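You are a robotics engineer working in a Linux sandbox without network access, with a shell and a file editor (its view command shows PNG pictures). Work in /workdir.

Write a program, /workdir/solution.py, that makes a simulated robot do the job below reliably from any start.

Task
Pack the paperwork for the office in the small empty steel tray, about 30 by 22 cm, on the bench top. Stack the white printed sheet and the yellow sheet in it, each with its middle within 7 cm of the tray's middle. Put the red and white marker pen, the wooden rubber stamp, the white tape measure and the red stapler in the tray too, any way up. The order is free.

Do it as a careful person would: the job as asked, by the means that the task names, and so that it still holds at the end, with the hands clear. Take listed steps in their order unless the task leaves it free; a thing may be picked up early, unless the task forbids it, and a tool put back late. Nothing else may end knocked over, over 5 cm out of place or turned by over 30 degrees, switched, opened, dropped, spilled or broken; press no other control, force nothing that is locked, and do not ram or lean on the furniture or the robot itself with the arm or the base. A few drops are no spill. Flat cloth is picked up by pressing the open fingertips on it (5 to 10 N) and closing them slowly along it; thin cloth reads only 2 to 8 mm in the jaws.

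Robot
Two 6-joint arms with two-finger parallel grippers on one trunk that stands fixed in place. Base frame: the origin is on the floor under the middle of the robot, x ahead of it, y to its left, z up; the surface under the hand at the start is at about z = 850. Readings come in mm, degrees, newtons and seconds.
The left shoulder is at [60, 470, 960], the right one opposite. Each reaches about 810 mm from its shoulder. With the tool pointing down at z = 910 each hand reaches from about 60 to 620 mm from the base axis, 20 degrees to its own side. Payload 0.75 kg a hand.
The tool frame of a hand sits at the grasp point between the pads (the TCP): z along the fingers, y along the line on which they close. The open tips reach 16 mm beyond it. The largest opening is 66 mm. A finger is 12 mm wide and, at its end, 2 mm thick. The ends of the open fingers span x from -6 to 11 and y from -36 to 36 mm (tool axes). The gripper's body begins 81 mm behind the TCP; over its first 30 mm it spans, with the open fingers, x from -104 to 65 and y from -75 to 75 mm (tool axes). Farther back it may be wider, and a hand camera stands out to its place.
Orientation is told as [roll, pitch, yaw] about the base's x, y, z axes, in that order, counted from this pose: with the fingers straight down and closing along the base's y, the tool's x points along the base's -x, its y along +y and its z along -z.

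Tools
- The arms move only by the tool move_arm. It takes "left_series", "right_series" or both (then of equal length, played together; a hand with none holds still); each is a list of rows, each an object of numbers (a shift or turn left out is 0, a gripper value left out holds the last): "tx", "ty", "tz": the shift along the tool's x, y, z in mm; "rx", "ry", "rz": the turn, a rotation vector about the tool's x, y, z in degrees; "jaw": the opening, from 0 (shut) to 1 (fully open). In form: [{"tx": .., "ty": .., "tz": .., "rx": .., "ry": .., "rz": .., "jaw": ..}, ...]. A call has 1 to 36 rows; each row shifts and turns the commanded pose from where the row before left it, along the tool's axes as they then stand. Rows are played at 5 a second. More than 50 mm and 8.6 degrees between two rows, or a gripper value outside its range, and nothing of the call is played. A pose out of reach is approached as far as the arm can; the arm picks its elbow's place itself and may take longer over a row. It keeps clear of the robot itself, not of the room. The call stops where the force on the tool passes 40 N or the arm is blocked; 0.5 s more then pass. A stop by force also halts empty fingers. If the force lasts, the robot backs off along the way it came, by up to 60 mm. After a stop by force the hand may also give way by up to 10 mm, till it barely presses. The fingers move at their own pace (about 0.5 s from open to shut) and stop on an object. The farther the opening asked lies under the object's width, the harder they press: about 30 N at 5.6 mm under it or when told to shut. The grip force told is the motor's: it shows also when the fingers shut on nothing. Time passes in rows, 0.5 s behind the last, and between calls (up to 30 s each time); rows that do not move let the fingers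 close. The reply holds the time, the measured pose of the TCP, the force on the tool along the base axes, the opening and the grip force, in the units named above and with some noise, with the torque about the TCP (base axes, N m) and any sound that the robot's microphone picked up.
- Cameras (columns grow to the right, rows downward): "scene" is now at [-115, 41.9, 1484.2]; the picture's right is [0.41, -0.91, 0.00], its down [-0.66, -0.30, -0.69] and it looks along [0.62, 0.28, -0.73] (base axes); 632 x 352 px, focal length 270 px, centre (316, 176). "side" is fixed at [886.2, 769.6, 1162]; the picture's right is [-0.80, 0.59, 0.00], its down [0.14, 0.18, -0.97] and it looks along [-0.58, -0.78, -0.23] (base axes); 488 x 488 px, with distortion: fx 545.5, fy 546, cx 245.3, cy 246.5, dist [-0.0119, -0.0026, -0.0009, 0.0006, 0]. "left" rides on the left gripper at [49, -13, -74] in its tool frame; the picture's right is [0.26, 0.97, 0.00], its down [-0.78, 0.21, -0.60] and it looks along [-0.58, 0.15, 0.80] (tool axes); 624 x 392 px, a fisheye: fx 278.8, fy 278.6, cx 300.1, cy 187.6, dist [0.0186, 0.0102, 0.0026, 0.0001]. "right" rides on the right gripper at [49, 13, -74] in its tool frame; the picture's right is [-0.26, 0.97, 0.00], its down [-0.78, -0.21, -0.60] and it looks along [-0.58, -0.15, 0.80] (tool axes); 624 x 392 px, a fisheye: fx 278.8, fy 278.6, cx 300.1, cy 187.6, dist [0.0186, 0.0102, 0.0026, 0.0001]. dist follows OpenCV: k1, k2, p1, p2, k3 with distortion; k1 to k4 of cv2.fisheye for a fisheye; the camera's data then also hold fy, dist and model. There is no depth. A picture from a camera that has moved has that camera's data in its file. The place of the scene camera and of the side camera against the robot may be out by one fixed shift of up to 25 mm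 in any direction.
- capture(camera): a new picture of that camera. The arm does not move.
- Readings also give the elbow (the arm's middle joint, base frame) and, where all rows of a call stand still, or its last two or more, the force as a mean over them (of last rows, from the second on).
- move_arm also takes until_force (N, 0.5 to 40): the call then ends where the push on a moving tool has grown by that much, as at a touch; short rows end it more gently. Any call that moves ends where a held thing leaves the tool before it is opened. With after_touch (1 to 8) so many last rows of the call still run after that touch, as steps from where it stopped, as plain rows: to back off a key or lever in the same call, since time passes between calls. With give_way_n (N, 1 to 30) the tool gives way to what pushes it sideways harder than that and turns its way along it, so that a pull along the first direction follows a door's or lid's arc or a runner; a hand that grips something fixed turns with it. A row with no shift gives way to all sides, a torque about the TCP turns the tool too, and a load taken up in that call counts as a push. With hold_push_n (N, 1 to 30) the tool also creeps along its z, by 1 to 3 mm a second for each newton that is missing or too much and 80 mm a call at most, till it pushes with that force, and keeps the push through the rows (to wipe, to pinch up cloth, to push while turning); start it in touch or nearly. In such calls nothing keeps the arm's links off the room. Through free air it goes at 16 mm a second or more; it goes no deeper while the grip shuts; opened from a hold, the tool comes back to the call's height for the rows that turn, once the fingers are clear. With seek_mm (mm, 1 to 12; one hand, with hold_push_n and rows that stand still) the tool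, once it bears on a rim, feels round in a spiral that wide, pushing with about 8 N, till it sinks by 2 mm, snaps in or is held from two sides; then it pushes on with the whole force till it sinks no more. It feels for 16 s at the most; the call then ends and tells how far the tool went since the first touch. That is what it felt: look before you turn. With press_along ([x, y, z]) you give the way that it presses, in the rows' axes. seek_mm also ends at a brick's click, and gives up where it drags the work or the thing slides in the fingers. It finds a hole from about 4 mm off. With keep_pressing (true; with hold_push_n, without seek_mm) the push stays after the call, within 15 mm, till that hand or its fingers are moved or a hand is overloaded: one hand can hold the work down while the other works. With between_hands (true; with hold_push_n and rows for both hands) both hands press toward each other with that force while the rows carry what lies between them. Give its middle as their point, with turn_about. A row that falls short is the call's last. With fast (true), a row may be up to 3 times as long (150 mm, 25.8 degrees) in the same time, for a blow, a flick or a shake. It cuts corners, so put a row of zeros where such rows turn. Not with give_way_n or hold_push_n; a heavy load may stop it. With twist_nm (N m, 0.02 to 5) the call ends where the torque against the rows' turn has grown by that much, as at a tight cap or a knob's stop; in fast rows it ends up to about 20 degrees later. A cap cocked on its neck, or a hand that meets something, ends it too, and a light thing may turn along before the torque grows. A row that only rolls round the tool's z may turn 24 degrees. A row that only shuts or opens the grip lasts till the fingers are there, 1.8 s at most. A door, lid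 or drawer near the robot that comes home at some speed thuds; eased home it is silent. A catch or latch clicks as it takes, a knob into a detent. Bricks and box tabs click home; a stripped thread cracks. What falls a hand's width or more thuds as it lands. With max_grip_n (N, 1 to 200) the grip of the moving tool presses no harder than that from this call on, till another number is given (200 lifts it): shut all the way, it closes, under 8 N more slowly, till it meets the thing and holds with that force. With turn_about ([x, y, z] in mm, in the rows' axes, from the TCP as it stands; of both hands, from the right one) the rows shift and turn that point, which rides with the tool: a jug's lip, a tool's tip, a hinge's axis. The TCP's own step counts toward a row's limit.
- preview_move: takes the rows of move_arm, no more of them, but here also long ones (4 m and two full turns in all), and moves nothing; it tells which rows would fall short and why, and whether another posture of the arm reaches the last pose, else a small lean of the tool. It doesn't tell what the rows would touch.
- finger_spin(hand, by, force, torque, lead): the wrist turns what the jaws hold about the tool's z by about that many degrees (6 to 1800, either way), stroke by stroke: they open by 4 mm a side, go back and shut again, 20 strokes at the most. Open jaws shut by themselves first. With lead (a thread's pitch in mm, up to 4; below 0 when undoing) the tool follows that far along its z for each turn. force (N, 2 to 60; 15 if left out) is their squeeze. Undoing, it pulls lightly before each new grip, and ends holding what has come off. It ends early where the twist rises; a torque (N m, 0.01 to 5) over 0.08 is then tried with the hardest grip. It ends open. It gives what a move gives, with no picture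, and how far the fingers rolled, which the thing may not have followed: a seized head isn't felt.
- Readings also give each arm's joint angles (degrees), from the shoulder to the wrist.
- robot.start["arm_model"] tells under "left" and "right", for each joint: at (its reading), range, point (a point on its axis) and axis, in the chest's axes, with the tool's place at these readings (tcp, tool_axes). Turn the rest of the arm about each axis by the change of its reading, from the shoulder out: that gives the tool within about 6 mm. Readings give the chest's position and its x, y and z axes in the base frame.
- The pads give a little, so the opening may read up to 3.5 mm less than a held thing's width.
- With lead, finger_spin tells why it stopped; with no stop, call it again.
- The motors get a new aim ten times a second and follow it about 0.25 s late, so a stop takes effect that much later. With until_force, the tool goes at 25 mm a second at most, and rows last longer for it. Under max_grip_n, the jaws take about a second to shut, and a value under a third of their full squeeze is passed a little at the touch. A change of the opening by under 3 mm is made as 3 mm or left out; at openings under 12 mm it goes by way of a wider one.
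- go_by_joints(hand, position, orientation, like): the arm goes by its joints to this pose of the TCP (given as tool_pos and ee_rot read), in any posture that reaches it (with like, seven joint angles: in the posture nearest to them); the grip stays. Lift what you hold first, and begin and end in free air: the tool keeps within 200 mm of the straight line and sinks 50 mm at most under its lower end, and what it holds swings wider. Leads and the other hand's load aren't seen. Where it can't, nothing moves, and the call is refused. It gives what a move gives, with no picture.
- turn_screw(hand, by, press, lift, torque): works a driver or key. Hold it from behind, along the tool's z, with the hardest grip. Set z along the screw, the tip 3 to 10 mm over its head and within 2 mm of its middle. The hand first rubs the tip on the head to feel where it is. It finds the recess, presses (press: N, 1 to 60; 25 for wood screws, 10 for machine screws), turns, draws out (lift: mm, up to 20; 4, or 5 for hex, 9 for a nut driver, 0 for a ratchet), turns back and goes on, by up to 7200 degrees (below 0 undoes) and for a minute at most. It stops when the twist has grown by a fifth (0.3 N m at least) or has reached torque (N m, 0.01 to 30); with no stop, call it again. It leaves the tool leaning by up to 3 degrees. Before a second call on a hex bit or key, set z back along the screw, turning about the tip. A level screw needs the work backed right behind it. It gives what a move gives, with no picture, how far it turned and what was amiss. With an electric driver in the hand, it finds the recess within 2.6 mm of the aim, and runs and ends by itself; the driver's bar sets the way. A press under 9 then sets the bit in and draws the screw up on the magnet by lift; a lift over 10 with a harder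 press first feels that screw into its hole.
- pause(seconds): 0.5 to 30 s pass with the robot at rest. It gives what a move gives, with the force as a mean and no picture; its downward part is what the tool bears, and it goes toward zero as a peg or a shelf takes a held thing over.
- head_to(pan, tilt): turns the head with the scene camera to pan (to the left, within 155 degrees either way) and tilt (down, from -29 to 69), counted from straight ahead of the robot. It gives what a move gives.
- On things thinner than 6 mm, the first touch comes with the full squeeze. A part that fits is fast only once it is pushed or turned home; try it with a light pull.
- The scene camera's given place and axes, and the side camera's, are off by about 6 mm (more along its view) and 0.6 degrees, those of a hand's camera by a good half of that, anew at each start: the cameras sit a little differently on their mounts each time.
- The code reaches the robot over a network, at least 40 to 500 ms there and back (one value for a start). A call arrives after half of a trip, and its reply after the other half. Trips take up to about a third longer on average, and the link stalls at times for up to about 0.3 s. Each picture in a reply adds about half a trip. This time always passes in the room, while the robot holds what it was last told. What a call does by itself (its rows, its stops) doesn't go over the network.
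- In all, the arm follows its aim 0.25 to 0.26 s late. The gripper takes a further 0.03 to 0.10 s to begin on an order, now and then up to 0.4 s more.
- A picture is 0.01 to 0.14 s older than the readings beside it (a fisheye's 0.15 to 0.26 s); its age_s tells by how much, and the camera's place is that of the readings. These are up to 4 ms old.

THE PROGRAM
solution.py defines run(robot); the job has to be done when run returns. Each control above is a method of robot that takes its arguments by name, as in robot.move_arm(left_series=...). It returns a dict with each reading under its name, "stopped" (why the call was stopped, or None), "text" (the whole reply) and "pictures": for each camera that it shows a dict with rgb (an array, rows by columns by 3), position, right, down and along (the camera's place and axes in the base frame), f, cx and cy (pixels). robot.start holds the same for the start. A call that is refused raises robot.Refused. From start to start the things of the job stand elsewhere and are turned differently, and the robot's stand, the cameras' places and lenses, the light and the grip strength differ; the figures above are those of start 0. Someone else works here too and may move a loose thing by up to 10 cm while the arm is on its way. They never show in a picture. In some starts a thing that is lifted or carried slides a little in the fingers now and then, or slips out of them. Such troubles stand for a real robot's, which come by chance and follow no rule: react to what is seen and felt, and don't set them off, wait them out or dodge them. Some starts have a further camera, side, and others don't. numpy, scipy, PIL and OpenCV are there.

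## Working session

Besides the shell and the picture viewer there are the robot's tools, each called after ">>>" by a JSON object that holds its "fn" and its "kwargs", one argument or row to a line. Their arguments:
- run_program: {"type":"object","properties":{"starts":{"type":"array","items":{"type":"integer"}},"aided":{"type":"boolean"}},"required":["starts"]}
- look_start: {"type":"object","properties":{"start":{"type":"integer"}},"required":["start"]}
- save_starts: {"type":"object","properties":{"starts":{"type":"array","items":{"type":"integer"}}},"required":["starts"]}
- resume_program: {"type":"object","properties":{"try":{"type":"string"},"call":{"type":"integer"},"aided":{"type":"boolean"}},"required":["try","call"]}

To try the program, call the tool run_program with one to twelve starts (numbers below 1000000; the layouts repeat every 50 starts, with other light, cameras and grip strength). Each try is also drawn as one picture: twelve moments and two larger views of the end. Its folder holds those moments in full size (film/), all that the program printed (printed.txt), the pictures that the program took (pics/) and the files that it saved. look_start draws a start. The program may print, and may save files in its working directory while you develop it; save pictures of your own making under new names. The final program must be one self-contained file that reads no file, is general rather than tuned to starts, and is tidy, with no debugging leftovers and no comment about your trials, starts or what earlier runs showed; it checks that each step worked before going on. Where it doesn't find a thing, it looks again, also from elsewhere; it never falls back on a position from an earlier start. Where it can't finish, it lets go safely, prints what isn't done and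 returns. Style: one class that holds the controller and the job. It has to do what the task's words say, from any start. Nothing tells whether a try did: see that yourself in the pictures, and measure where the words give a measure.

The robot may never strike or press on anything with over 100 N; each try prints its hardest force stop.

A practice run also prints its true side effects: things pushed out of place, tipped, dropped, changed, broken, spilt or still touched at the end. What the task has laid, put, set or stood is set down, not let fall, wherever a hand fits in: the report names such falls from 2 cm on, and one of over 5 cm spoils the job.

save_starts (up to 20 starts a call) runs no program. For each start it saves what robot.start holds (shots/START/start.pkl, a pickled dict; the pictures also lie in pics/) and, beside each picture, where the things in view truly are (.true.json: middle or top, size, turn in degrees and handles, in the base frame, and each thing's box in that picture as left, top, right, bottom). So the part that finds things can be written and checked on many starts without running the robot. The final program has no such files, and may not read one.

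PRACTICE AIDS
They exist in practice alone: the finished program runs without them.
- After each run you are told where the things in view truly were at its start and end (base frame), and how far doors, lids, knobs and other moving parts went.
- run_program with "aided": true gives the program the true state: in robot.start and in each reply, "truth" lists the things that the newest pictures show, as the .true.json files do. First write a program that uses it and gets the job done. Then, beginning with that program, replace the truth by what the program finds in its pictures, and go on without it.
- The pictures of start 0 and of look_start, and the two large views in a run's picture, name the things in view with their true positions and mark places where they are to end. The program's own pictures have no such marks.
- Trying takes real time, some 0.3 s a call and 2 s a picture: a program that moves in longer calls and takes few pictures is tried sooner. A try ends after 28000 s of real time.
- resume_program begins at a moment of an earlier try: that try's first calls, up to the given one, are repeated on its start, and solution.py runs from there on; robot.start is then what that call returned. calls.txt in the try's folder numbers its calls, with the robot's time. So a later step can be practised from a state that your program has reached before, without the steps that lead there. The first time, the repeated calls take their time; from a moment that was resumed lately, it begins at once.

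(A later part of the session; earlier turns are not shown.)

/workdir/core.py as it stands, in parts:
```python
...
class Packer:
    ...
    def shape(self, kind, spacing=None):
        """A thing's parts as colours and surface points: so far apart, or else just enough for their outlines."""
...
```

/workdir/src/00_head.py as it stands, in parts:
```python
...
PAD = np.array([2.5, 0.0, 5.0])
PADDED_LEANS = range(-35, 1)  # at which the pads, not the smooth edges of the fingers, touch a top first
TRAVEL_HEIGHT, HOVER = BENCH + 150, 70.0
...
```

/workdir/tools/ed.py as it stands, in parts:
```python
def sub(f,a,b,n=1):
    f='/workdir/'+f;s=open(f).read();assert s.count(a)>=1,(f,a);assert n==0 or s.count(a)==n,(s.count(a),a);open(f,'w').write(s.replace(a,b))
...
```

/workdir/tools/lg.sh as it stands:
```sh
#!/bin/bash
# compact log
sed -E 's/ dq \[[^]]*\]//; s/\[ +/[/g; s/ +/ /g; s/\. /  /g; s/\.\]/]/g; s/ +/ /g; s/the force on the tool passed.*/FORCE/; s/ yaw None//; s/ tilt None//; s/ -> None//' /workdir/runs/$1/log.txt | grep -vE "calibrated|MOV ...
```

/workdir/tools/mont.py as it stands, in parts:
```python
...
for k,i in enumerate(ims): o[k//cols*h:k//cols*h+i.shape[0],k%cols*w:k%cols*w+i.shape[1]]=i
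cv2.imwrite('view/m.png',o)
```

>>> {"fn": "resume_program", "kwargs": {
  "try": "046_start128",
  "call": 117,
  "aided": true
}}

```text
start 128: the program ran to its end; ended at 412 s after 79 calls; force stops 0; side effects: none; picture: runs/053_start128/film.png
truly, at the start (base frame, mm): cube test sheet middle [360.0, -140.0, 850.0], its own corners [[443.0, -42.0, 850.0], [295.0, -29.0, 850.0], [277.0, -238.0, 850.0], [425.0, -251.0, 850.0]], 100% lying open; sample tray middle [390.0, 100.0, 872.0], turned 0.0 degrees; delivery note middle [360.0, 340.0, 850.0], its own corners [[421.0, 453.0, 850.0], [274.0, 435.0, 850.0], [299.0, 227.0, 850.0], [446.0, 245.0, 850.0]], 100% lying open; marker pen middle [494.0, -397.0, 859.0], turned 4.0 degrees; rubber stamp middle [254.0, -359.0, 889.0], turned -178.0 degrees; stapler middle [579.0, -94.0, 866.0], turned 43.0 degrees; tape measure middle [589.0, 76.0, 883.0], turned -84.0 degrees; stapler arm middle [580.0, -93.0, 891.0], turned to -0.0 degrees (shut 0.0, open 9.0); rebound hammer plunger middle [650.0, 218.0, 875.0], slid to -0.0 (shut 0.0, open 60.0)
truly, at the end (base frame, mm): cube test sheet middle [363.0, 90.0, 856.0], its own corners [[456.0, 14.0, 854.0], [458.0, 162.0, 854.0], [269.0, 166.0, 854.0], [267.0, 18.0, 854.0]], 92% lying open; sample tray middle [385.0, 102.0, 872.0], turned 1.0 degrees; delivery note middle [379.0, 100.0, 866.0], its own corners [[483.0, 44.0, 854.0], [456.0, 189.0, 854.0], [275.0, 157.0, 867.0], [301.0, 11.0, 869.0]], 91% lying open; marker pen middle [494.0, -397.0, 859.0], turned 4.0 degrees; rubber stamp middle [254.0, -359.0, 889.0], turned -178.0 degrees; stapler middle [579.0, -94.0, 866.0], turned 43.0 degrees; tape measure middle [463.0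, 98.0, 870.0], turned -121.0 degrees; rebound hammer plunger middle [650.0, 218.0, 875.0], slid to -0.0 (shut 0.0, open 60.0); stapler arm middle [580.0, -93.0, 891.0], turned to -0.0 degrees (shut 0.0, open 9.0); mould oil pot middle [688.0, 81.0, 872.0], turned -87.0 degrees; probe thermometer middle [290.0, -720.0, 860.0], turned -90.0 degrees; mould of fresh concrete middle [590.0, -600.0, 906.0], turned -90.0 degrees; rebound hammer middle [650.0, 370.0, 877.0], turned -90.0 degrees; cover meter middle [400.0, -781.0, 893.0], turned -90.0 degrees; ultrasonic pulse tester sliding probe middle [820.0, 195.0, 914.0], slid to 0.0 (shut 0.0, open 46.0); bench scale tare button middle [694.0, -460.0, 914.0], slid to -0.0 (shut 0.0, open 2.0)
truly, parts that move: stapler arm turns from 0 (shut) to 9 (open) degrees: -0 at the start, -0 to -0 on the way, -0 at the end; rebound hammer plunger slides from 0 (shut) to 60 (open) mm: -0 at the start, -0 to -0 on the way, -0 at the end; bench scale tare button slides from 0 (shut) to 2 (open) mm: -0 at the start, -0 to -0 on the way, -0 at the end; ultrasonic pulse tester sliding probe slides from 0 (shut) to 46 (open) mm: 0 at the start, 0 to 0 on the way, 0 at the end; ultrasonic pulse tester power switch turns from 0 (shut) to 60 (open) degrees: 0 at the start, 0 to 0 on the way, 0 at the end; ultrasonic pulse tester pulse button slides from 0 (shut) to 4 (open) mm: -0 at the start, -0 to -0 on the way, -0 at the end; cube height gauge jaw slides from 0 (shut) to 80 (open) mm: 0.3 at the start, 0.3 to 0.3 on the way, 0.3 at the end; tag printer lid turns from 0 (shut) to 85 (open) degrees: -0 at the start, -0 to -0 on the way, -0 at the end
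toppled (array([604.,  80., 866.]), -92.0, 90)
True
```

```bash
cd /workdir && tools/lg.sh 053_start128 190
```

```text
 >> call 1 MOVED tape measure [590.0, 76.0, 884.0] -> [589.0, 76.0, 904.0] yaw -84.0 -> -84.0 tilt 1
 >> call 2 MOVED tape measure [589.0, 76.0, 904.0] -> [618.0, 77.0, 887.0] yaw -84.0 -> -85.0 tilt 31
 >> call 2 MOVED mould oil pot [680.0, 80.0, 872.0] -> [688.0, 81.0, 872.0] yaw -90.0 -> -87.0 tilt 0
 >> call 3 MOVED tape measure [618.0, 77.0, 887.0] -> [608.0, 76.0, 884.0] yaw -85.0 -> -84.0 tilt 48
 >> call 4 MOVED tape measure [608.0, 76.0, 884.0] -> [604.0, 80.0, 866.0] yaw -84.0 -> -92.0 tilt 90
[11 240s v3] spot tape measure True [603 87] yaw 270 att 90 score 0.69 | truth d [-1 7] z 866.0 yaw -92.0 tilt 90
[11 240s v3] PLAN tape measure left [-25 0 0] 36.69 True [462 102] -15 3s
 >> call 14 MOVED tape measure [604.0, 80.0, 866.0] -> [581.0, 32.0, 866.0] yaw -92.0 -> -92.0 tilt 90
[15 257s v4] confirm tape measure False [603 96] yaw 263 att 90 score 0.14 | truth d [22 64] z 866.0 yaw -92.0 tilt 90 shift [0 9] [-24 -52]
[23 274s v7] spot tape measure True [580 39] yaw 266 att 90 score 0.68 | truth d [-1 7] z 866.0 yaw -92.0 tilt 90
[23 274s v7] DRAG tape measure left [-30 0 0] 5.29 [16 149 0] 2s
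[27 290s v8] confirm tape measure True [580 39] yaw 266 att 90 score 0.56 | truth d [-1 7] z 866.0 yaw -92.0 tilt 90 shift [0 0] [0 0]
[29 294s v8] down True left at [581.8 38 902 ] err [2.1 -1.2 9.9] [-0.6 -1.1 -0.1] F [16.9, -15.5, 14.5] w 29.4 0.1
 >> call 31 MOVED tape measure [585.0, 29.0, 866.0] -> [599.0, 170.0, 866.0] yaw -92.0 -> -93.0 tilt 90
[41 320s v11] spot tape measure True [598 178] yaw 268 att 90 score 0.68 | truth d [-1 6] z 866.0 yaw -93.0 tilt 90
[41 320s v11] DRAG tape measure left [-15 0 0] 0.25 [-46 143 0] 4s
[45 337s v12] confirm tape measure True [598 178] yaw 265 att 90 score 0.58 | truth d [-1 6] z 866.0 yaw -93.0 tilt 90 shift [0 0] [0 0]
[47 341s v12] down True left at [599 175.6 900.4] err [0.1 -1.8 8.5] [-0.6 -0.4 -0.3] F [22.1, -13.5, 5.1] w 29.4 0.0
 >> call 49 MOVED tape measure [604.0, 171.0, 866.0] -> [557.0, 309.0, 866.0] yaw -95.0 -> -95.0 tilt 90
[59 366s v15] spot tape measure True [556 316] yaw 265 att 90 score 0.68 | truth d [-1 6] z 866.0 yaw -95.0 tilt 90
[59 366s v15] PLAN tape measure left [20 0 0] 32.44 True [462 102] -25 3s
[64 388s v16] confirm tape measure True [558 314] yaw 265 att 90 score 0.62 | truth d [0 4] z 866.0 yaw -95.0 tilt 90 shift [1.5 -1.5] [2 -2]
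[66 392s v16] down True left at [513.8 317.8 876.9] err [0.6 -0.4 4.6] [-0.1 -0.5 -0.1] F [2.7, 0.1, 6.9] w 65.5 0.0
 >> call 67 MOVED tape measure [557.0, 310.0, 866.0] -> [576.0, 307.0, 866.0] yaw -95.0 -> -97.0 tilt 90
[70 397s v17] held True left at [555.3 313 879.6] err [2.2 -1.8 7.3] [-0.2 -0.4 -0.4] F [-12.8, 4.2, 2.8] w 65.0 32.8
[71 400s v17] lifted True left at [534.3 317.3 957.9] err [0 0 0] [0 0 0] F [3.7, -0.6, -12.1] w 65.0 31.7
[75 407s v18] down True left at [443.9 113.1 883.9] err [1.5 -0.4 4.5] [-0.7 -0.7 -0 ] F [3.2, -4.2, 7.2] w 65.0 32.6
[79 412s v19] confirm tape measure True [465 102] yaw 238 att 90 score 0.68 | truth d [2 4] z 870.0 yaw -121.0 tilt 90 shift [3 0] [2 0]
```

```bash
cd /workdir && python3 - <<'E'
import sys; sys.path.insert(0,'tools')
from ed import *
sub('src/00_head.py','PADDED_LEANS = range(-35, 1)  # at which the pads, not the smooth edges of the fingers, touch a top first','DRAG_LEANS = range(-30, 1)  # at which the fingertips get a hold on the top of a thing')
sub('src/50_plan.py','PADDED_LEANS','DRAG_LEANS')
E
tools/build.sh && wc -l solution.py && grep -n -i "truth\|open(\|pickle\|trial\|debug" solution.py; rm -rf exp/src_054; cp -r src exp/src_054; cp solution.py exp/final_054.py
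python3 -c "
import solution"; rm -rf __pycache__
```

```text
1252 solution.py
```

>>> {"fn": "run_program", "kwargs": {
  "starts": [38,39,40,41,42,43]
}}

```text
start 38: the program ran to its end; ended at 397 s after 190 calls; force stops 1, the hardest at 40 N; side effects: none; picture: runs/054_start38/film.png
truly, at the start (base frame, mm): cube test sheet middle [360.0, -90.0, 850.0], its own corners [[443.0, 8.0, 850.0], [295.0, 21.0, 850.0], [277.0, -188.0, 850.0], [425.0, -201.0, 850.0]], 100% lying open; sample tray middle [390.0, 150.0, 872.0], turned 0.0 degrees; delivery note middle [360.0, 390.0, 850.0], its own corners [[421.0, 503.0, 850.0], [274.0, 485.0, 850.0], [299.0, 277.0, 850.0], [446.0, 295.0, 850.0]], 100% lying open; marker pen middle [404.0, -341.0, 859.0], turned -144.0 degrees; rubber stamp middle [253.0, -287.0, 889.0], turned -89.0 degrees; stapler middle [603.0, -111.0, 866.0], turned 80.0 degrees; tape measure middle [530.0, 308.0, 883.0], turned 169.0 degrees; stapler arm middle [603.0, -110.0, 891.0], turned to -0.0 degrees (shut 0.0, open 9.0); rebound hammer plunger middle [650.0, 268.0, 875.0], slid to -0.0 (shut 0.0, open 60.0)
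truly, at the end (base frame, mm): cube test sheet middle [390.0, 160.0, 856.0], its own corners [[489.0, 94.0, 854.0], [479.0, 241.0, 854.0], [289.0, 225.0, 854.0], [304.0, 78.0, 854.0]], 92% lying open; sample tray middle [390.0, 150.0, 872.0], turned 0.0 degrees; delivery note middle [389.0, 151.0, 859.0], its own corners [[491.0, 90.0, 854.0], [469.0, 236.0, 855.0], [291.0, 214.0, 855.0], [308.0, 67.0, 855.0]], 89% lying open; marker pen middle [287.0, 135.0, 862.0], turned -76.0 degrees; rubber stamp middle [492.0, 98.0, 893.0], turned -67.0 degrees; stapler middle [348.0, 136.0, 871.0], turned 89.0 degrees; tape measure middle [460.0, 178.0, 888.0], turned 150.0 degrees; probe thermometer middle [290.0, -670.0, 860.0], turned -90.0 degrees; mould of fresh concrete middle [590.0, -550.0, 906.0], turned -90.0 degrees; cover meter middle [400.0, -731.0, 893.0], turned -90.0 degrees; mould of fresh concrete middle [590.0, -720.0, 906.0], turned -90.0 degrees; duster middle [365.0, 815.0, 863.0], its own corners [[426.0, 887.0, 852.0], [437.0, 812.0, 856.0], [282.0, 773.0, 851.0], [316.0, 868.0, 851.0]], 36% lying open; rebound hammer middle [650.0, 420.0, 877.0], turned -90.0 degrees; bench scale tare button middle [694.0, -410.0, 914.0], slid to -0.0 (shut 0.0, open 2.0); stapler arm middle [347.0, 138.0, 896.0], turned to -0.0 degrees (shut 0.0, open 9.0); concrete cube middle [350.0, -900.0, 900.0], turned -90.0 degrees
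truly, parts that move: stapler arm turns from 0 (shut) to 9 (open) degrees: -0 at the start, -0 to -0 on the way, -0 at the end; rebound hammer plunger slides from 0 (shut) to 60 (open) mm: -0 at the start, -0 to -0 on the way, -0 at the end; bench scale tare button slides from 0 (shut) to 2 (open) mm: -0 at the start, -0 to -0 on the way, -0 at the end; ultrasonic pulse tester sliding probe slides from 0 (shut) to 46 (open) mm: 0 at the start, 0 to 0 on the way, 0 at the end; ultrasonic pulse tester power switch turns from 0 (shut) to 60 (open) degrees: 0 at the start, 0 to 0 on the way, 0 at the end; ultrasonic pulse tester pulse button slides from 0 (shut) to 4 (open) mm: -0 at the start, -0 to -0 on the way, -0 at the end; cube height gauge jaw slides from 0 (shut) to 80 (open) mm: 0.3 at the start, 0.3 to 0.3 on the way, 0.3 at the end; tag printer lid turns from 0 (shut) to 85 (open) degrees: -0 at the start, -0 to -0 on the way, -0 at the end
Everything is in the tray.

start 39: the program ran to its end; ended at 526 s after 237 calls; force stops 0; side effects: none; picture: runs/054_start39/film.png
truly, at the start (base frame, mm): cube test sheet middle [360.0, -90.0, 850.0], its own corners [[443.0, 8.0, 850.0], [295.0, 21.0, 850.0], [277.0, -188.0, 850.0], [425.0, -201.0, 850.0]], 100% lying open; sample tray middle [390.0, 150.0, 872.0], turned 0.0 degrees; delivery note middle [360.0, 390.0, 850.0], its own corners [[421.0, 503.0, 850.0], [274.0, 485.0, 850.0], [299.0, 277.0, 850.0], [446.0, 295.0, 850.0]], 100% lying open; marker pen middle [447.0, -358.0, 859.0], turned -94.0 degrees; rubber stamp middle [292.0, -349.0, 889.0], turned -111.0 degrees; stapler middle [535.0, -260.0, 866.0], turned 121.0 degrees; tape measure middle [721.0, 230.0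, 883.0], turned 105.0 degrees; stapler arm middle [534.0, -259.0, 891.0], turned to -0.0 degrees (shut 0.0, open 9.0)
truly, at the end (base frame, mm): cube test sheet middle [386.0, 159.0, 857.0], its own corners [[484.0, 93.0, 854.0], [473.0, 241.0, 854.0], [285.0, 222.0, 854.0], [304.0, 75.0, 854.0]], 90% lying open; sample tray middle [386.0, 149.0, 872.0], turned 0.0 degrees; delivery note middle [386.0, 152.0, 859.0], its own corners [[481.0, 83.0, 854.0], [475.0, 231.0, 855.0], [285.0, 215.0, 862.0], [304.0, 69.0, 854.0]], 90% lying open; marker pen middle [289.0, 136.0, 864.0], turned -78.0 degrees; rubber stamp middle [494.0, 75.0, 893.0], turned -86.0 degrees; stapler middle [359.0, 134.0, 872.0], turned 90.0 degrees; tape measure middle [464.0, 163.0, 870.0], turned 64.0 degrees; probe thermometer middle [290.0, -670.0, 860.0], turned -90.0 degrees; mould of fresh concrete middle [590.0, -550.0, 906.0], turned -90.0 degrees; cover meter middle [400.0, -731.0, 893.0], turned -90.0 degrees; mould of fresh concrete middle [590.0, -720.0, 906.0], turned -90.0 degrees; duster middle [365.0, 815.0, 863.0], its own corners [[426.0, 887.0, 852.0], [437.0, 812.0, 856.0], [282.0, 773.0, 851.0], [316.0, 868.0, 851.0]], 36% lying open; rebound hammer middle [654.0, 420.0, 877.0], turned -88.0 degrees; bench scale tare button middle [694.0, -410.0, 914.0], slid to -0.0 (shut 0.0, open 2.0); concrete cube middle [350.0, -900.0, 900.0], turned -90.0 degrees; stapler arm middle [357.0, 135.0, 897.0], turned to -0.0 degrees (shut 0.0, open 9.0)
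truly, parts that move: stapler arm turns from 0 (shut) to 9 (open) degrees: -0 at the start, -0 to -0 on the way, -0 at the end; rebound hammer plunger slides from 0 (shut) to 60 (open) mm: -0 at the start, -0 to -0 on the way, -0 at the end; bench scale tare button slides from 0 (shut) to 2 (open) mm: -0 at the start, -0 to -0 on the way, -0 at the end; ultrasonic pulse tester sliding probe slides from 0 (shut) to 46 (open) mm: 0 at the start, 0 to 0 on the way, 0 at the end; ultrasonic pulse tester power switch turns from 0 (shut) to 60 (open) degrees: 0 at the start, 0 to 0 on the way, 0 at the end; ultrasonic pulse tester pulse button slides from 0 (shut) to 4 (open) mm: -0 at the start, -0 to -0 on the way, -0 at the end; cube height gauge jaw slides from 0 (shut) to 80 (open) mm: 0.3 at the start, 0.3 to 0.3 on the way, 0.3 at the end; tag printer lid turns from 0 (shut) to 85 (open) degrees: -0 at the start, -0 to -0 on the way, -0 at the end
Everything is in the tray.

start 40: the program ran to its end; ended at 383 s after 197 calls; force stops 0; side effects: none; picture: runs/054_start40/film.png
truly, at the start (base frame, mm): cube test sheet middle [410.0, -140.0, 850.0], its own corners [[493.0, -42.0, 850.0], [345.0, -29.0, 850.0], [327.0, -238.0, 850.0], [475.0, -251.0, 850.0]], 100% lying open; sample tray middle [440.0, 100.0, 872.0], turned 0.0 degrees; delivery note middle [410.0, 340.0, 850.0], its own corners [[471.0, 453.0, 850.0], [324.0, 435.0, 850.0], [349.0, 227.0, 850.0], [496.0, 245.0, 850.0]], 100% lying open; marker pen middle [576.0, -315.0, 859.0], turned 28.0 degrees; rubber stamp middle [462.0, -293.0, 889.0], turned -8.0 degrees; stapler middle [647.0, -123.0, 866.0], turned -29.0 degrees; tape measure middle [653.0, 177.0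, 883.0], turned 163.0 degrees; stapler arm middle [648.0, -124.0, 891.0], turned to -0.0 degrees (shut 0.0, open 9.0); rebound hammer plunger middle [700.0, 218.0, 875.0], slid to -0.0 (shut 0.0, open 60.0)
truly, at the end (base frame, mm): cube test sheet middle [399.0, 80.0, 856.0], its own corners [[294.0, 145.0, 854.0], [311.0, -3.0, 854.0], [503.0, 14.0, 854.0], [490.0, 161.0, 854.0]], 95% lying open; sample tray middle [440.0, 100.0, 872.0], turned 0.0 degrees; delivery note middle [432.0, 100.0, 860.0], its own corners [[537.0, 40.0, 854.0], [515.0, 187.0, 854.0], [328.0, 159.0, 870.0], [348.0, 14.0, 854.0]], 93% lying open; marker pen middle [312.0, 94.0, 862.0], turned 83.0 degrees; rubber stamp middle [366.0, 29.0, 895.0], turned -2.0 degrees; stapler middle [432.0, 68.0, 876.0], turned -14.0 degrees; tape measure middle [510.0, 128.0, 888.0], turned 149.0 degrees; probe thermometer middle [340.0, -720.0, 860.0], turned -90.0 degrees; duster middle [415.0, 765.0, 863.0], its own corners [[476.0, 837.0, 852.0], [487.0, 762.0, 856.0], [332.0, 723.0, 851.0], [366.0, 818.0, 851.0]], 36% lying open; mould of fresh concrete middle [640.0, -600.0, 906.0], turned -90.0 degrees; cover meter middle [450.0, -781.0, 893.0], turned -90.0 degrees; mould of fresh concrete middle [640.0, -770.0, 906.0], turned -90.0 degrees; bench scale tare button middle [744.0, -460.0, 914.0], slid to -0.0 (shut 0.0, open 2.0); rebound hammer middle [700.0, 370.0, 877.0], turned -90.0 degrees
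truly, parts that move: stapler arm turns from 0 (shut) to 9 (open) degrees: -0 at the start, -0 to -0 on the way, -0 at the end; rebound hammer plunger slides from 0 (shut) to 60 (open) mm: -0 at the start, -0 to -0 on the way, -0 at the end; ultrasonic pulse tester sliding probe slides from 0 (shut) to 46 (open) mm: 0 at the start, 0 to 0 on the way, 0 at the end; bench scale tare button slides from 0 (shut) to 2 (open) mm: -0 at the start, -0 to -0 on the way, -0 at the end; reference stone chest basalt drawer slides from 0 (shut) to 270 (open) mm: 0 at the start, 0 to 0 on the way, 0 at the end; ultrasonic pulse tester power switch turns from 0 (shut) to 60 (open) degrees: 0 at the start, 0 to 0 on the way, 0 at the end; ultrasonic pulse tester pulse button slides from 0 (shut) to 4 (open) mm: -0 at the start, -0 to -0 on the way, -0 at the end; tag printer print button slides from 0 (shut) to 4 (open) mm: -0 at the start, -0 to -0 on the way, -0 at the end
Everything is in the tray.

start 41: the program ran to its end; ended at 486 s after 233 calls; force stops 0; side effects: none; picture: runs/054_start41/film.png
truly, at the start (base frame, mm): cube test sheet middle [360.0, -90.0, 850.0], its own corners [[443.0, 8.0, 850.0], [295.0, 21.0, 850.0], [277.0, -188.0, 850.0], [425.0, -201.0, 850.0]], 100% lying open; sample tray middle [390.0, 150.0, 872.0], turned 0.0 degrees; delivery note middle [360.0, 390.0, 850.0], its own corners [[421.0, 503.0, 850.0], [274.0, 485.0, 850.0], [299.0, 277.0, 850.0], [446.0, 295.0, 850.0]], 100% lying open; marker pen middle [506.0, -368.0, 859.0], turned -15.0 degrees; rubber stamp middle [330.0, -393.0, 889.0], turned 160.0 degrees; stapler middle [585.0, -222.0, 866.0], turned 61.0 degrees; tape measure middle [577.0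, 376.0, 883.0], turned -86.0 degrees; stapler arm middle [586.0, -221.0, 891.0], turned to -0.0 degrees (shut 0.0, open 9.0); rebound hammer plunger middle [650.0, 268.0, 875.0], slid to -0.0 (shut 0.0, open 60.0); mould oil pot middle [680.0, 130.0, 872.0], turned -90.0 degrees
truly, at the end (base frame, mm): cube test sheet middle [374.0, 144.0, 858.0], its own corners [[466.0, 70.0, 854.0], [457.0, 218.0, 854.0], [302.0, 230.0, 856.0], [270.0, 86.0, 854.0]], 87% lying open; sample tray middle [390.0, 150.0, 872.0], turned 0.0 degrees; delivery note middle [384.0, 148.0, 863.0], its own corners [[476.0, 78.0, 854.0], [468.0, 226.0, 854.0], [291.0, 217.0, 856.0], [299.0, 69.0, 854.0]], 86% lying open; marker pen middle [278.0, 135.0, 862.0], turned 67.0 degrees; rubber stamp middle [485.0, 80.0, 893.0], turned -176.0 degrees; stapler middle [333.0, 138.0, 873.0], turned 75.0 degrees; tape measure middle [461.0, 189.0, 888.0], turned -103.0 degrees; probe thermometer middle [290.0, -670.0, 860.0], turned -90.0 degrees; mould of fresh concrete middle [590.0, -550.0, 906.0], turned -90.0 degrees; cover meter middle [400.0, -731.0, 893.0], turned -90.0 degrees; duster middle [365.0, 815.0, 863.0], its own corners [[426.0, 887.0, 852.0], [437.0, 812.0, 856.0], [282.0, 773.0, 851.0], [316.0, 868.0, 851.0]], 36% lying open; mould of fresh concrete middle [590.0, -720.0, 906.0], turned -90.0 degrees; rebound hammer middle [650.0, 420.0, 877.0], turned -90.0 degrees; bench scale tare button middle [694.0, -410.0, 914.0], slid to -0.0 (shut 0.0, open 2.0); stapler arm middle [330.0, 140.0, 898.0], turned to -0.0 degrees (shut 0.0, open 9.0); concrete cube middle [350.0, -900.0, 900.0], turned -90.0 degrees
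truly, parts that move: stapler arm turns from 0 (shut) to 9 (open) degrees: -0 at the start, -0 to -0 on the way, -0 at the end; rebound hammer plunger slides from 0 (shut) to 60 (open) mm: -0 at the start, -0 to -0 on the way, -0 at the end; bench scale tare button slides from 0 (shut) to 2 (open) mm: -0 at the start, -0 to -0 on the way, -0 at the end; ultrasonic pulse tester sliding probe slides from 0 (shut) to 46 (open) mm: 0 at the start, 0 to 0 on the way, 0 at the end; ultrasonic pulse tester power switch turns from 0 (shut) to 60 (open) degrees: 0 at the start, 0 to 0 on the way, 0 at the end; ultrasonic pulse tester pulse button slides from 0 (shut) to 4 (open) mm: -0 at the start, -0 to -0 on the way, -0 at the end; cube height gauge jaw slides from 0 (shut) to 80 (open) mm: 0.3 at the start, 0.3 to 0.3 on the way, 0.3 at the end; tag printer lid turns from 0 (shut) to 85 (open) degrees: -0 at the start, -0 to -0 on the way, -0 at the end
Everything is in the tray.

start 42: the program ran to its end; ended at 390 s after 191 calls; force stops 0; side effects: none; picture: runs/054_start42/film.png
truly, at the start (base frame, mm): cube test sheet middle [360.0, -90.0, 850.0], its own corners [[443.0, 8.0, 850.0], [295.0, 21.0, 850.0], [277.0, -188.0, 850.0], [425.0, -201.0, 850.0]], 100% lying open; sample tray middle [390.0, 150.0, 872.0], turned 0.0 degrees; delivery note middle [360.0, 390.0, 850.0], its own corners [[421.0, 503.0, 850.0], [274.0, 485.0, 850.0], [299.0, 277.0, 850.0], [446.0, 295.0, 850.0]], 100% lying open; marker pen middle [517.0, -332.0, 859.0], turned 147.0 degrees; rubber stamp middle [378.0, -369.0, 889.0], turned 28.0 degrees; stapler middle [615.0, -77.0, 866.0], turned -123.0 degrees; tape measure middle [591.0, 223.0,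 883.0], turned 132.0 degrees; stapler arm middle [614.0, -78.0, 891.0], turned to -0.0 degrees (shut 0.0, open 9.0); rebound hammer plunger middle [650.0, 268.0, 875.0], slid to -0.0 (shut 0.0, open 60.0); mould oil pot middle [680.0, 130.0, 872.0], turned -90.0 degrees
truly, at the end (base frame, mm): cube test sheet middle [395.0, 154.0, 856.0], its own corners [[489.0, 81.0, 854.0], [490.0, 229.0, 854.0], [299.0, 226.0, 854.0], [303.0, 77.0, 854.0]], 92% lying open; sample tray middle [386.0, 151.0, 872.0], turned 1.0 degrees; delivery note middle [393.0, 153.0, 859.0], its own corners [[488.0, 85.0, 854.0], [477.0, 233.0, 855.0], [300.0, 223.0, 855.0], [307.0, 75.0, 854.0]], 88% lying open; marker pen middle [292.0, 134.0, 863.0], turned 104.0 degrees; rubber stamp middle [488.0, 95.0, 893.0], turned 61.0 degrees; stapler middle [359.0, 139.0, 871.0], turned -91.0 degrees; tape measure middle [461.0, 175.0, 888.0], turned 120.0 degrees; probe thermometer middle [290.0, -670.0, 860.0], turned -90.0 degrees; mould of fresh concrete middle [590.0, -550.0, 906.0], turned -90.0 degrees; cover meter middle [400.0, -731.0, 893.0], turned -90.0 degrees; mould of fresh concrete middle [590.0, -720.0, 906.0], turned -90.0 degrees; duster middle [365.0, 815.0, 863.0], its own corners [[426.0, 887.0, 852.0], [437.0, 812.0, 856.0], [282.0, 773.0, 851.0], [316.0, 868.0, 851.0]], 36% lying open; rebound hammer middle [650.0, 420.0, 877.0], turned -90.0 degrees; bench scale tare button middle [694.0, -410.0, 914.0], slid to -0.0 (shut 0.0, open 2.0); stapler arm middle [359.0, 138.0, 896.0], turned to -0.0 degrees (shut 0.0, open 9.0); concrete cube middle [350.0, -900.0, 900.0], turned -90.0 degrees
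truly, parts that move: stapler arm turns from 0 (shut) to 9 (open) degrees: -0 at the start, -0 to -0 on the way, -0 at the end; rebound hammer plunger slides from 0 (shut) to 60 (open) mm: -0 at the start, -0 to -0 on the way, -0 at the end; bench scale tare button slides from 0 (shut) to 2 (open) mm: -0 at the start, -0 to -0 on the way, -0 at the end; ultrasonic pulse tester sliding probe slides from 0 (shut) to 46 (open) mm: 0 at the start, 0 to 0 on the way, 0 at the end; ultrasonic pulse tester power switch turns from 0 (shut) to 60 (open) degrees: 0 at the start, 0 to 0 on the way, 0 at the end; ultrasonic pulse tester pulse button slides from 0 (shut) to 4 (open) mm: -0 at the start, -0 to -0 on the way, -0 at the end; cube height gauge jaw slides from 0 (shut) to 80 (open) mm: 0.3 at the start, 0.3 to 0.3 on the way, 0.3 at the end; tag printer lid turns from 0 (shut) to 85 (open) degrees: -0 at the start, -0 to -0 on the way, -0 at the end
Everything is in the tray.

start 43: the program ran to its end; ended at 481 s after 223 calls; force stops 4, the hardest at 40 N; side effects: none; picture: runs/054_start43/film.png
truly, at the start (base frame, mm): cube test sheet middle [360.0, -90.0, 850.0], its own corners [[443.0, 8.0, 850.0], [295.0, 21.0, 850.0], [277.0, -188.0, 850.0], [425.0, -201.0, 850.0]], 100% lying open; sample tray middle [390.0, 150.0, 872.0], turned 0.0 degrees; delivery note middle [360.0, 390.0, 850.0], its own corners [[421.0, 503.0, 850.0], [274.0, 485.0, 850.0], [299.0, 277.0, 850.0], [446.0, 295.0, 850.0]], 100% lying open; marker pen middle [315.0, -255.0, 859.0], turned -169.0 degrees; rubber stamp middle [355.0, -324.0, 889.0], turned 93.0 degrees; stapler middle [629.0, -73.0, 866.0], turned 24.0 degrees; tape measure middle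 [703.0, 233.0, 883.0], turned 14.0 degrees; stapler arm middle [630.0, -72.0, 891.0], turned to -0.0 degrees (shut 0.0, open 9.0); rebound hammer plunger middle [650.0, 268.0, 875.0], slid to -0.0 (shut 0.0, open 60.0); mould oil pot middle [680.0, 130.0, 872.0], turned -90.0 degrees
truly, at the end (base frame, mm): cube test sheet middle [351.0, 131.0, 857.0], its own corners [[450.0, 55.0, 857.0], [452.0, 203.0, 854.0], [251.0, 206.0, 854.0], [251.0, 58.0, 854.0]], 98% lying open; sample tray middle [390.0, 150.0, 872.0], turned 0.0 degrees; delivery note middle [383.0, 152.0, 859.0], its own corners [[482.0, 82.0, 854.0], [472.0, 229.0, 854.0], [294.0, 227.0, 854.0], [287.0, 79.0, 857.0]], 91% lying open; marker pen middle [275.0, 132.0, 862.0], turned -110.0 degrees; rubber stamp middle [488.0, 92.0, 893.0], turned 112.0 degrees; stapler middle [371.0, 140.0, 878.0], turned 69.0 degrees; tape measure middle [459.0, 188.0, 888.0], turned -16.0 degrees; probe thermometer middle [290.0, -670.0, 860.0], turned -90.0 degrees; mould of fresh concrete middle [590.0, -550.0, 906.0], turned -90.0 degrees; cover meter middle [400.0, -731.0, 893.0], turned -90.0 degrees; mould of fresh concrete middle [590.0, -720.0, 906.0], turned -90.0 degrees; duster middle [365.0, 815.0, 863.0], its own corners [[426.0, 887.0, 852.0], [437.0, 812.0, 856.0], [282.0, 773.0, 851.0], [316.0, 868.0, 851.0]], 36% lying open; rebound hammer middle [649.0, 420.0, 877.0], turned -90.0 degrees; bench scale tare button middle [694.0, -410.0, 914.0], slid to -0.0 (shut 0.0, open 2.0); stapler arm middle [372.0, 141.0, 903.0], turned to -0.0 degrees (shut 0.0, open 9.0); concrete cube middle [350.0, -900.0, 900.0], turned -90.0 degrees
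truly, parts that move: stapler arm turns from 0 (shut) to 9 (open) degrees: -0 at the start, -0 to -0 on the way, -0 at the end; rebound hammer plunger slides from 0 (shut) to 60 (open) mm: -0 at the start, -0 to -0 on the way, -0 at the end; bench scale tare button slides from 0 (shut) to 2 (open) mm: -0 at the start, -0 to -0 on the way, -0 at the end; ultrasonic pulse tester sliding probe slides from 0 (shut) to 46 (open) mm: 0 at the start, 0 to 0 on the way, 0 at the end; ultrasonic pulse tester power switch turns from 0 (shut) to 60 (open) degrees: 0 at the start, 0 to 0 on the way, 0 at the end; ultrasonic pulse tester pulse button slides from 0 (shut) to 4 (open) mm: -0 at the start, -0 to -0 on the way, -0 at the end; cube height gauge jaw slides from 0 (shut) to 80 (open) mm: 0.3 at the start, 0.3 to 0.3 on the way, 0.3 at the end; tag printer print button slides from 0 (shut) to 4 (open) mm: -0 at the start, -0 to -0 on the way, -0 at the end
Everything is in the tray.
```

```bash
cd /workdir; ls runs/054_start39/film runs/054_start39/pics | tr '\n' ' '; cat > tools/ends.py <<'E'
import sys,glob,cv2,numpy as np
ims=[]
for r in sorted(glob.glob(sys.argv[1])):
    im=cv2.imread(sorted(glob.glob(r+'/film/*'))[-1]);h,w=im.shape[:2]
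    im=cv2.resize(im[int(h*.2):int(h*.8),int(w*.2):int(w*.65)],None,fx=430/(w*.45),fy=430/(w*.45),interpolation=cv2.INTER_CUBIC)[:320,:428]
    cv2.putText(im,r.split('_')[-1],(3,16),0,0.6,(0,255,0),2);ims.append(im)
while len(ims)%3: ims.append(ims[0]*0)
cv2.imwrite('view/m.png',np.vstack([np.hstack(ims[i:i+3]) for i in range(0,len(ims),3)]))
E
python3 tools/ends.py 'runs/054_*'
```

```text
runs/054_start39/film: 00_0s.png 01_25s.png 02_45s.png 03_72s.png 04_99s.png 05_149s.png 06_191s.png 07_231s.png 08_290s.png 09_358s.png 10_425s.png 11_526s.png  runs/054_start39/pics: 000_left.json 000_left.png 000_right.json 000_right.png 000_scene.json 000_scene.png 000_side.json 000_side.png 007_scene.json 007_scene.png 009_left.json 009_left.png 011_left.json 011_left.png 014_left.json 014_left.png 016_left.json 016_left.png 019_left.json 019_left.png 021_left.json 021_left.png 024_left.json 024_left.png 026_left.json 026_left.png 029_left.json 029_left.png 031_left.json 031_left.png 034_left.json 034_left.png 036_left.json 036_left.png 038_left.json 038_left.png 041_left.json 041_left.png 045_right.json 045_right.png 047_right.json 047_right.png 050_right.json 050_right.png 052_right.json 052_right.png 055_right.json 055_right.png 057_right.json 057_right.png 060_right.json 060_right.png 062_right.json 062_right.png 065_right.json 065_right.png 067_right.json 067_right.png 070_right.json 070_right.png 072_right.json 072_right.png 074_right.json 074_right.png 077_right.json 077_right.png 084_left.json 084_left.png 096_left.json 096_left.png 105_left.json 105_left.png 110_left.json 110_left.png 120_left.json 120_left.png 129_left.json 129_left.png 133_left.json 133_left.png 139_left.json 139_left.png 147_left.json 147_left.png 149_left.json 149_left.png 152_left.json 152_left.png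 157_left.json 157_left.png 168_left.json 168_left.png 170_left.json 170_left.png 173_left.json 173_left.png 178_left.json 178_left.png 184_left.json 184_left.png 187_left.json 187_left.png 188_scene.json 188_scene.png 194_left.json 194_left.png 200_right.json 200_right.png 202_right.json 202_right.png 204_right.json 204_right.png 206_right.json 206_right.png 211_right.json 211_right.png 216_right.json 216_right.png 219_right.json 219_right.png 220_scene.json 220_scene.png 226_right.json 226_right.png 233_right.json 233_right.png 238_right.json 238_right.png 241_right.json 241_right.png 248_right.json 248_right.png 254_right.json 254_right.png 259_right.json 259_right.png 263_right.json 263_right.png 269_right.json 269_right.png 
```

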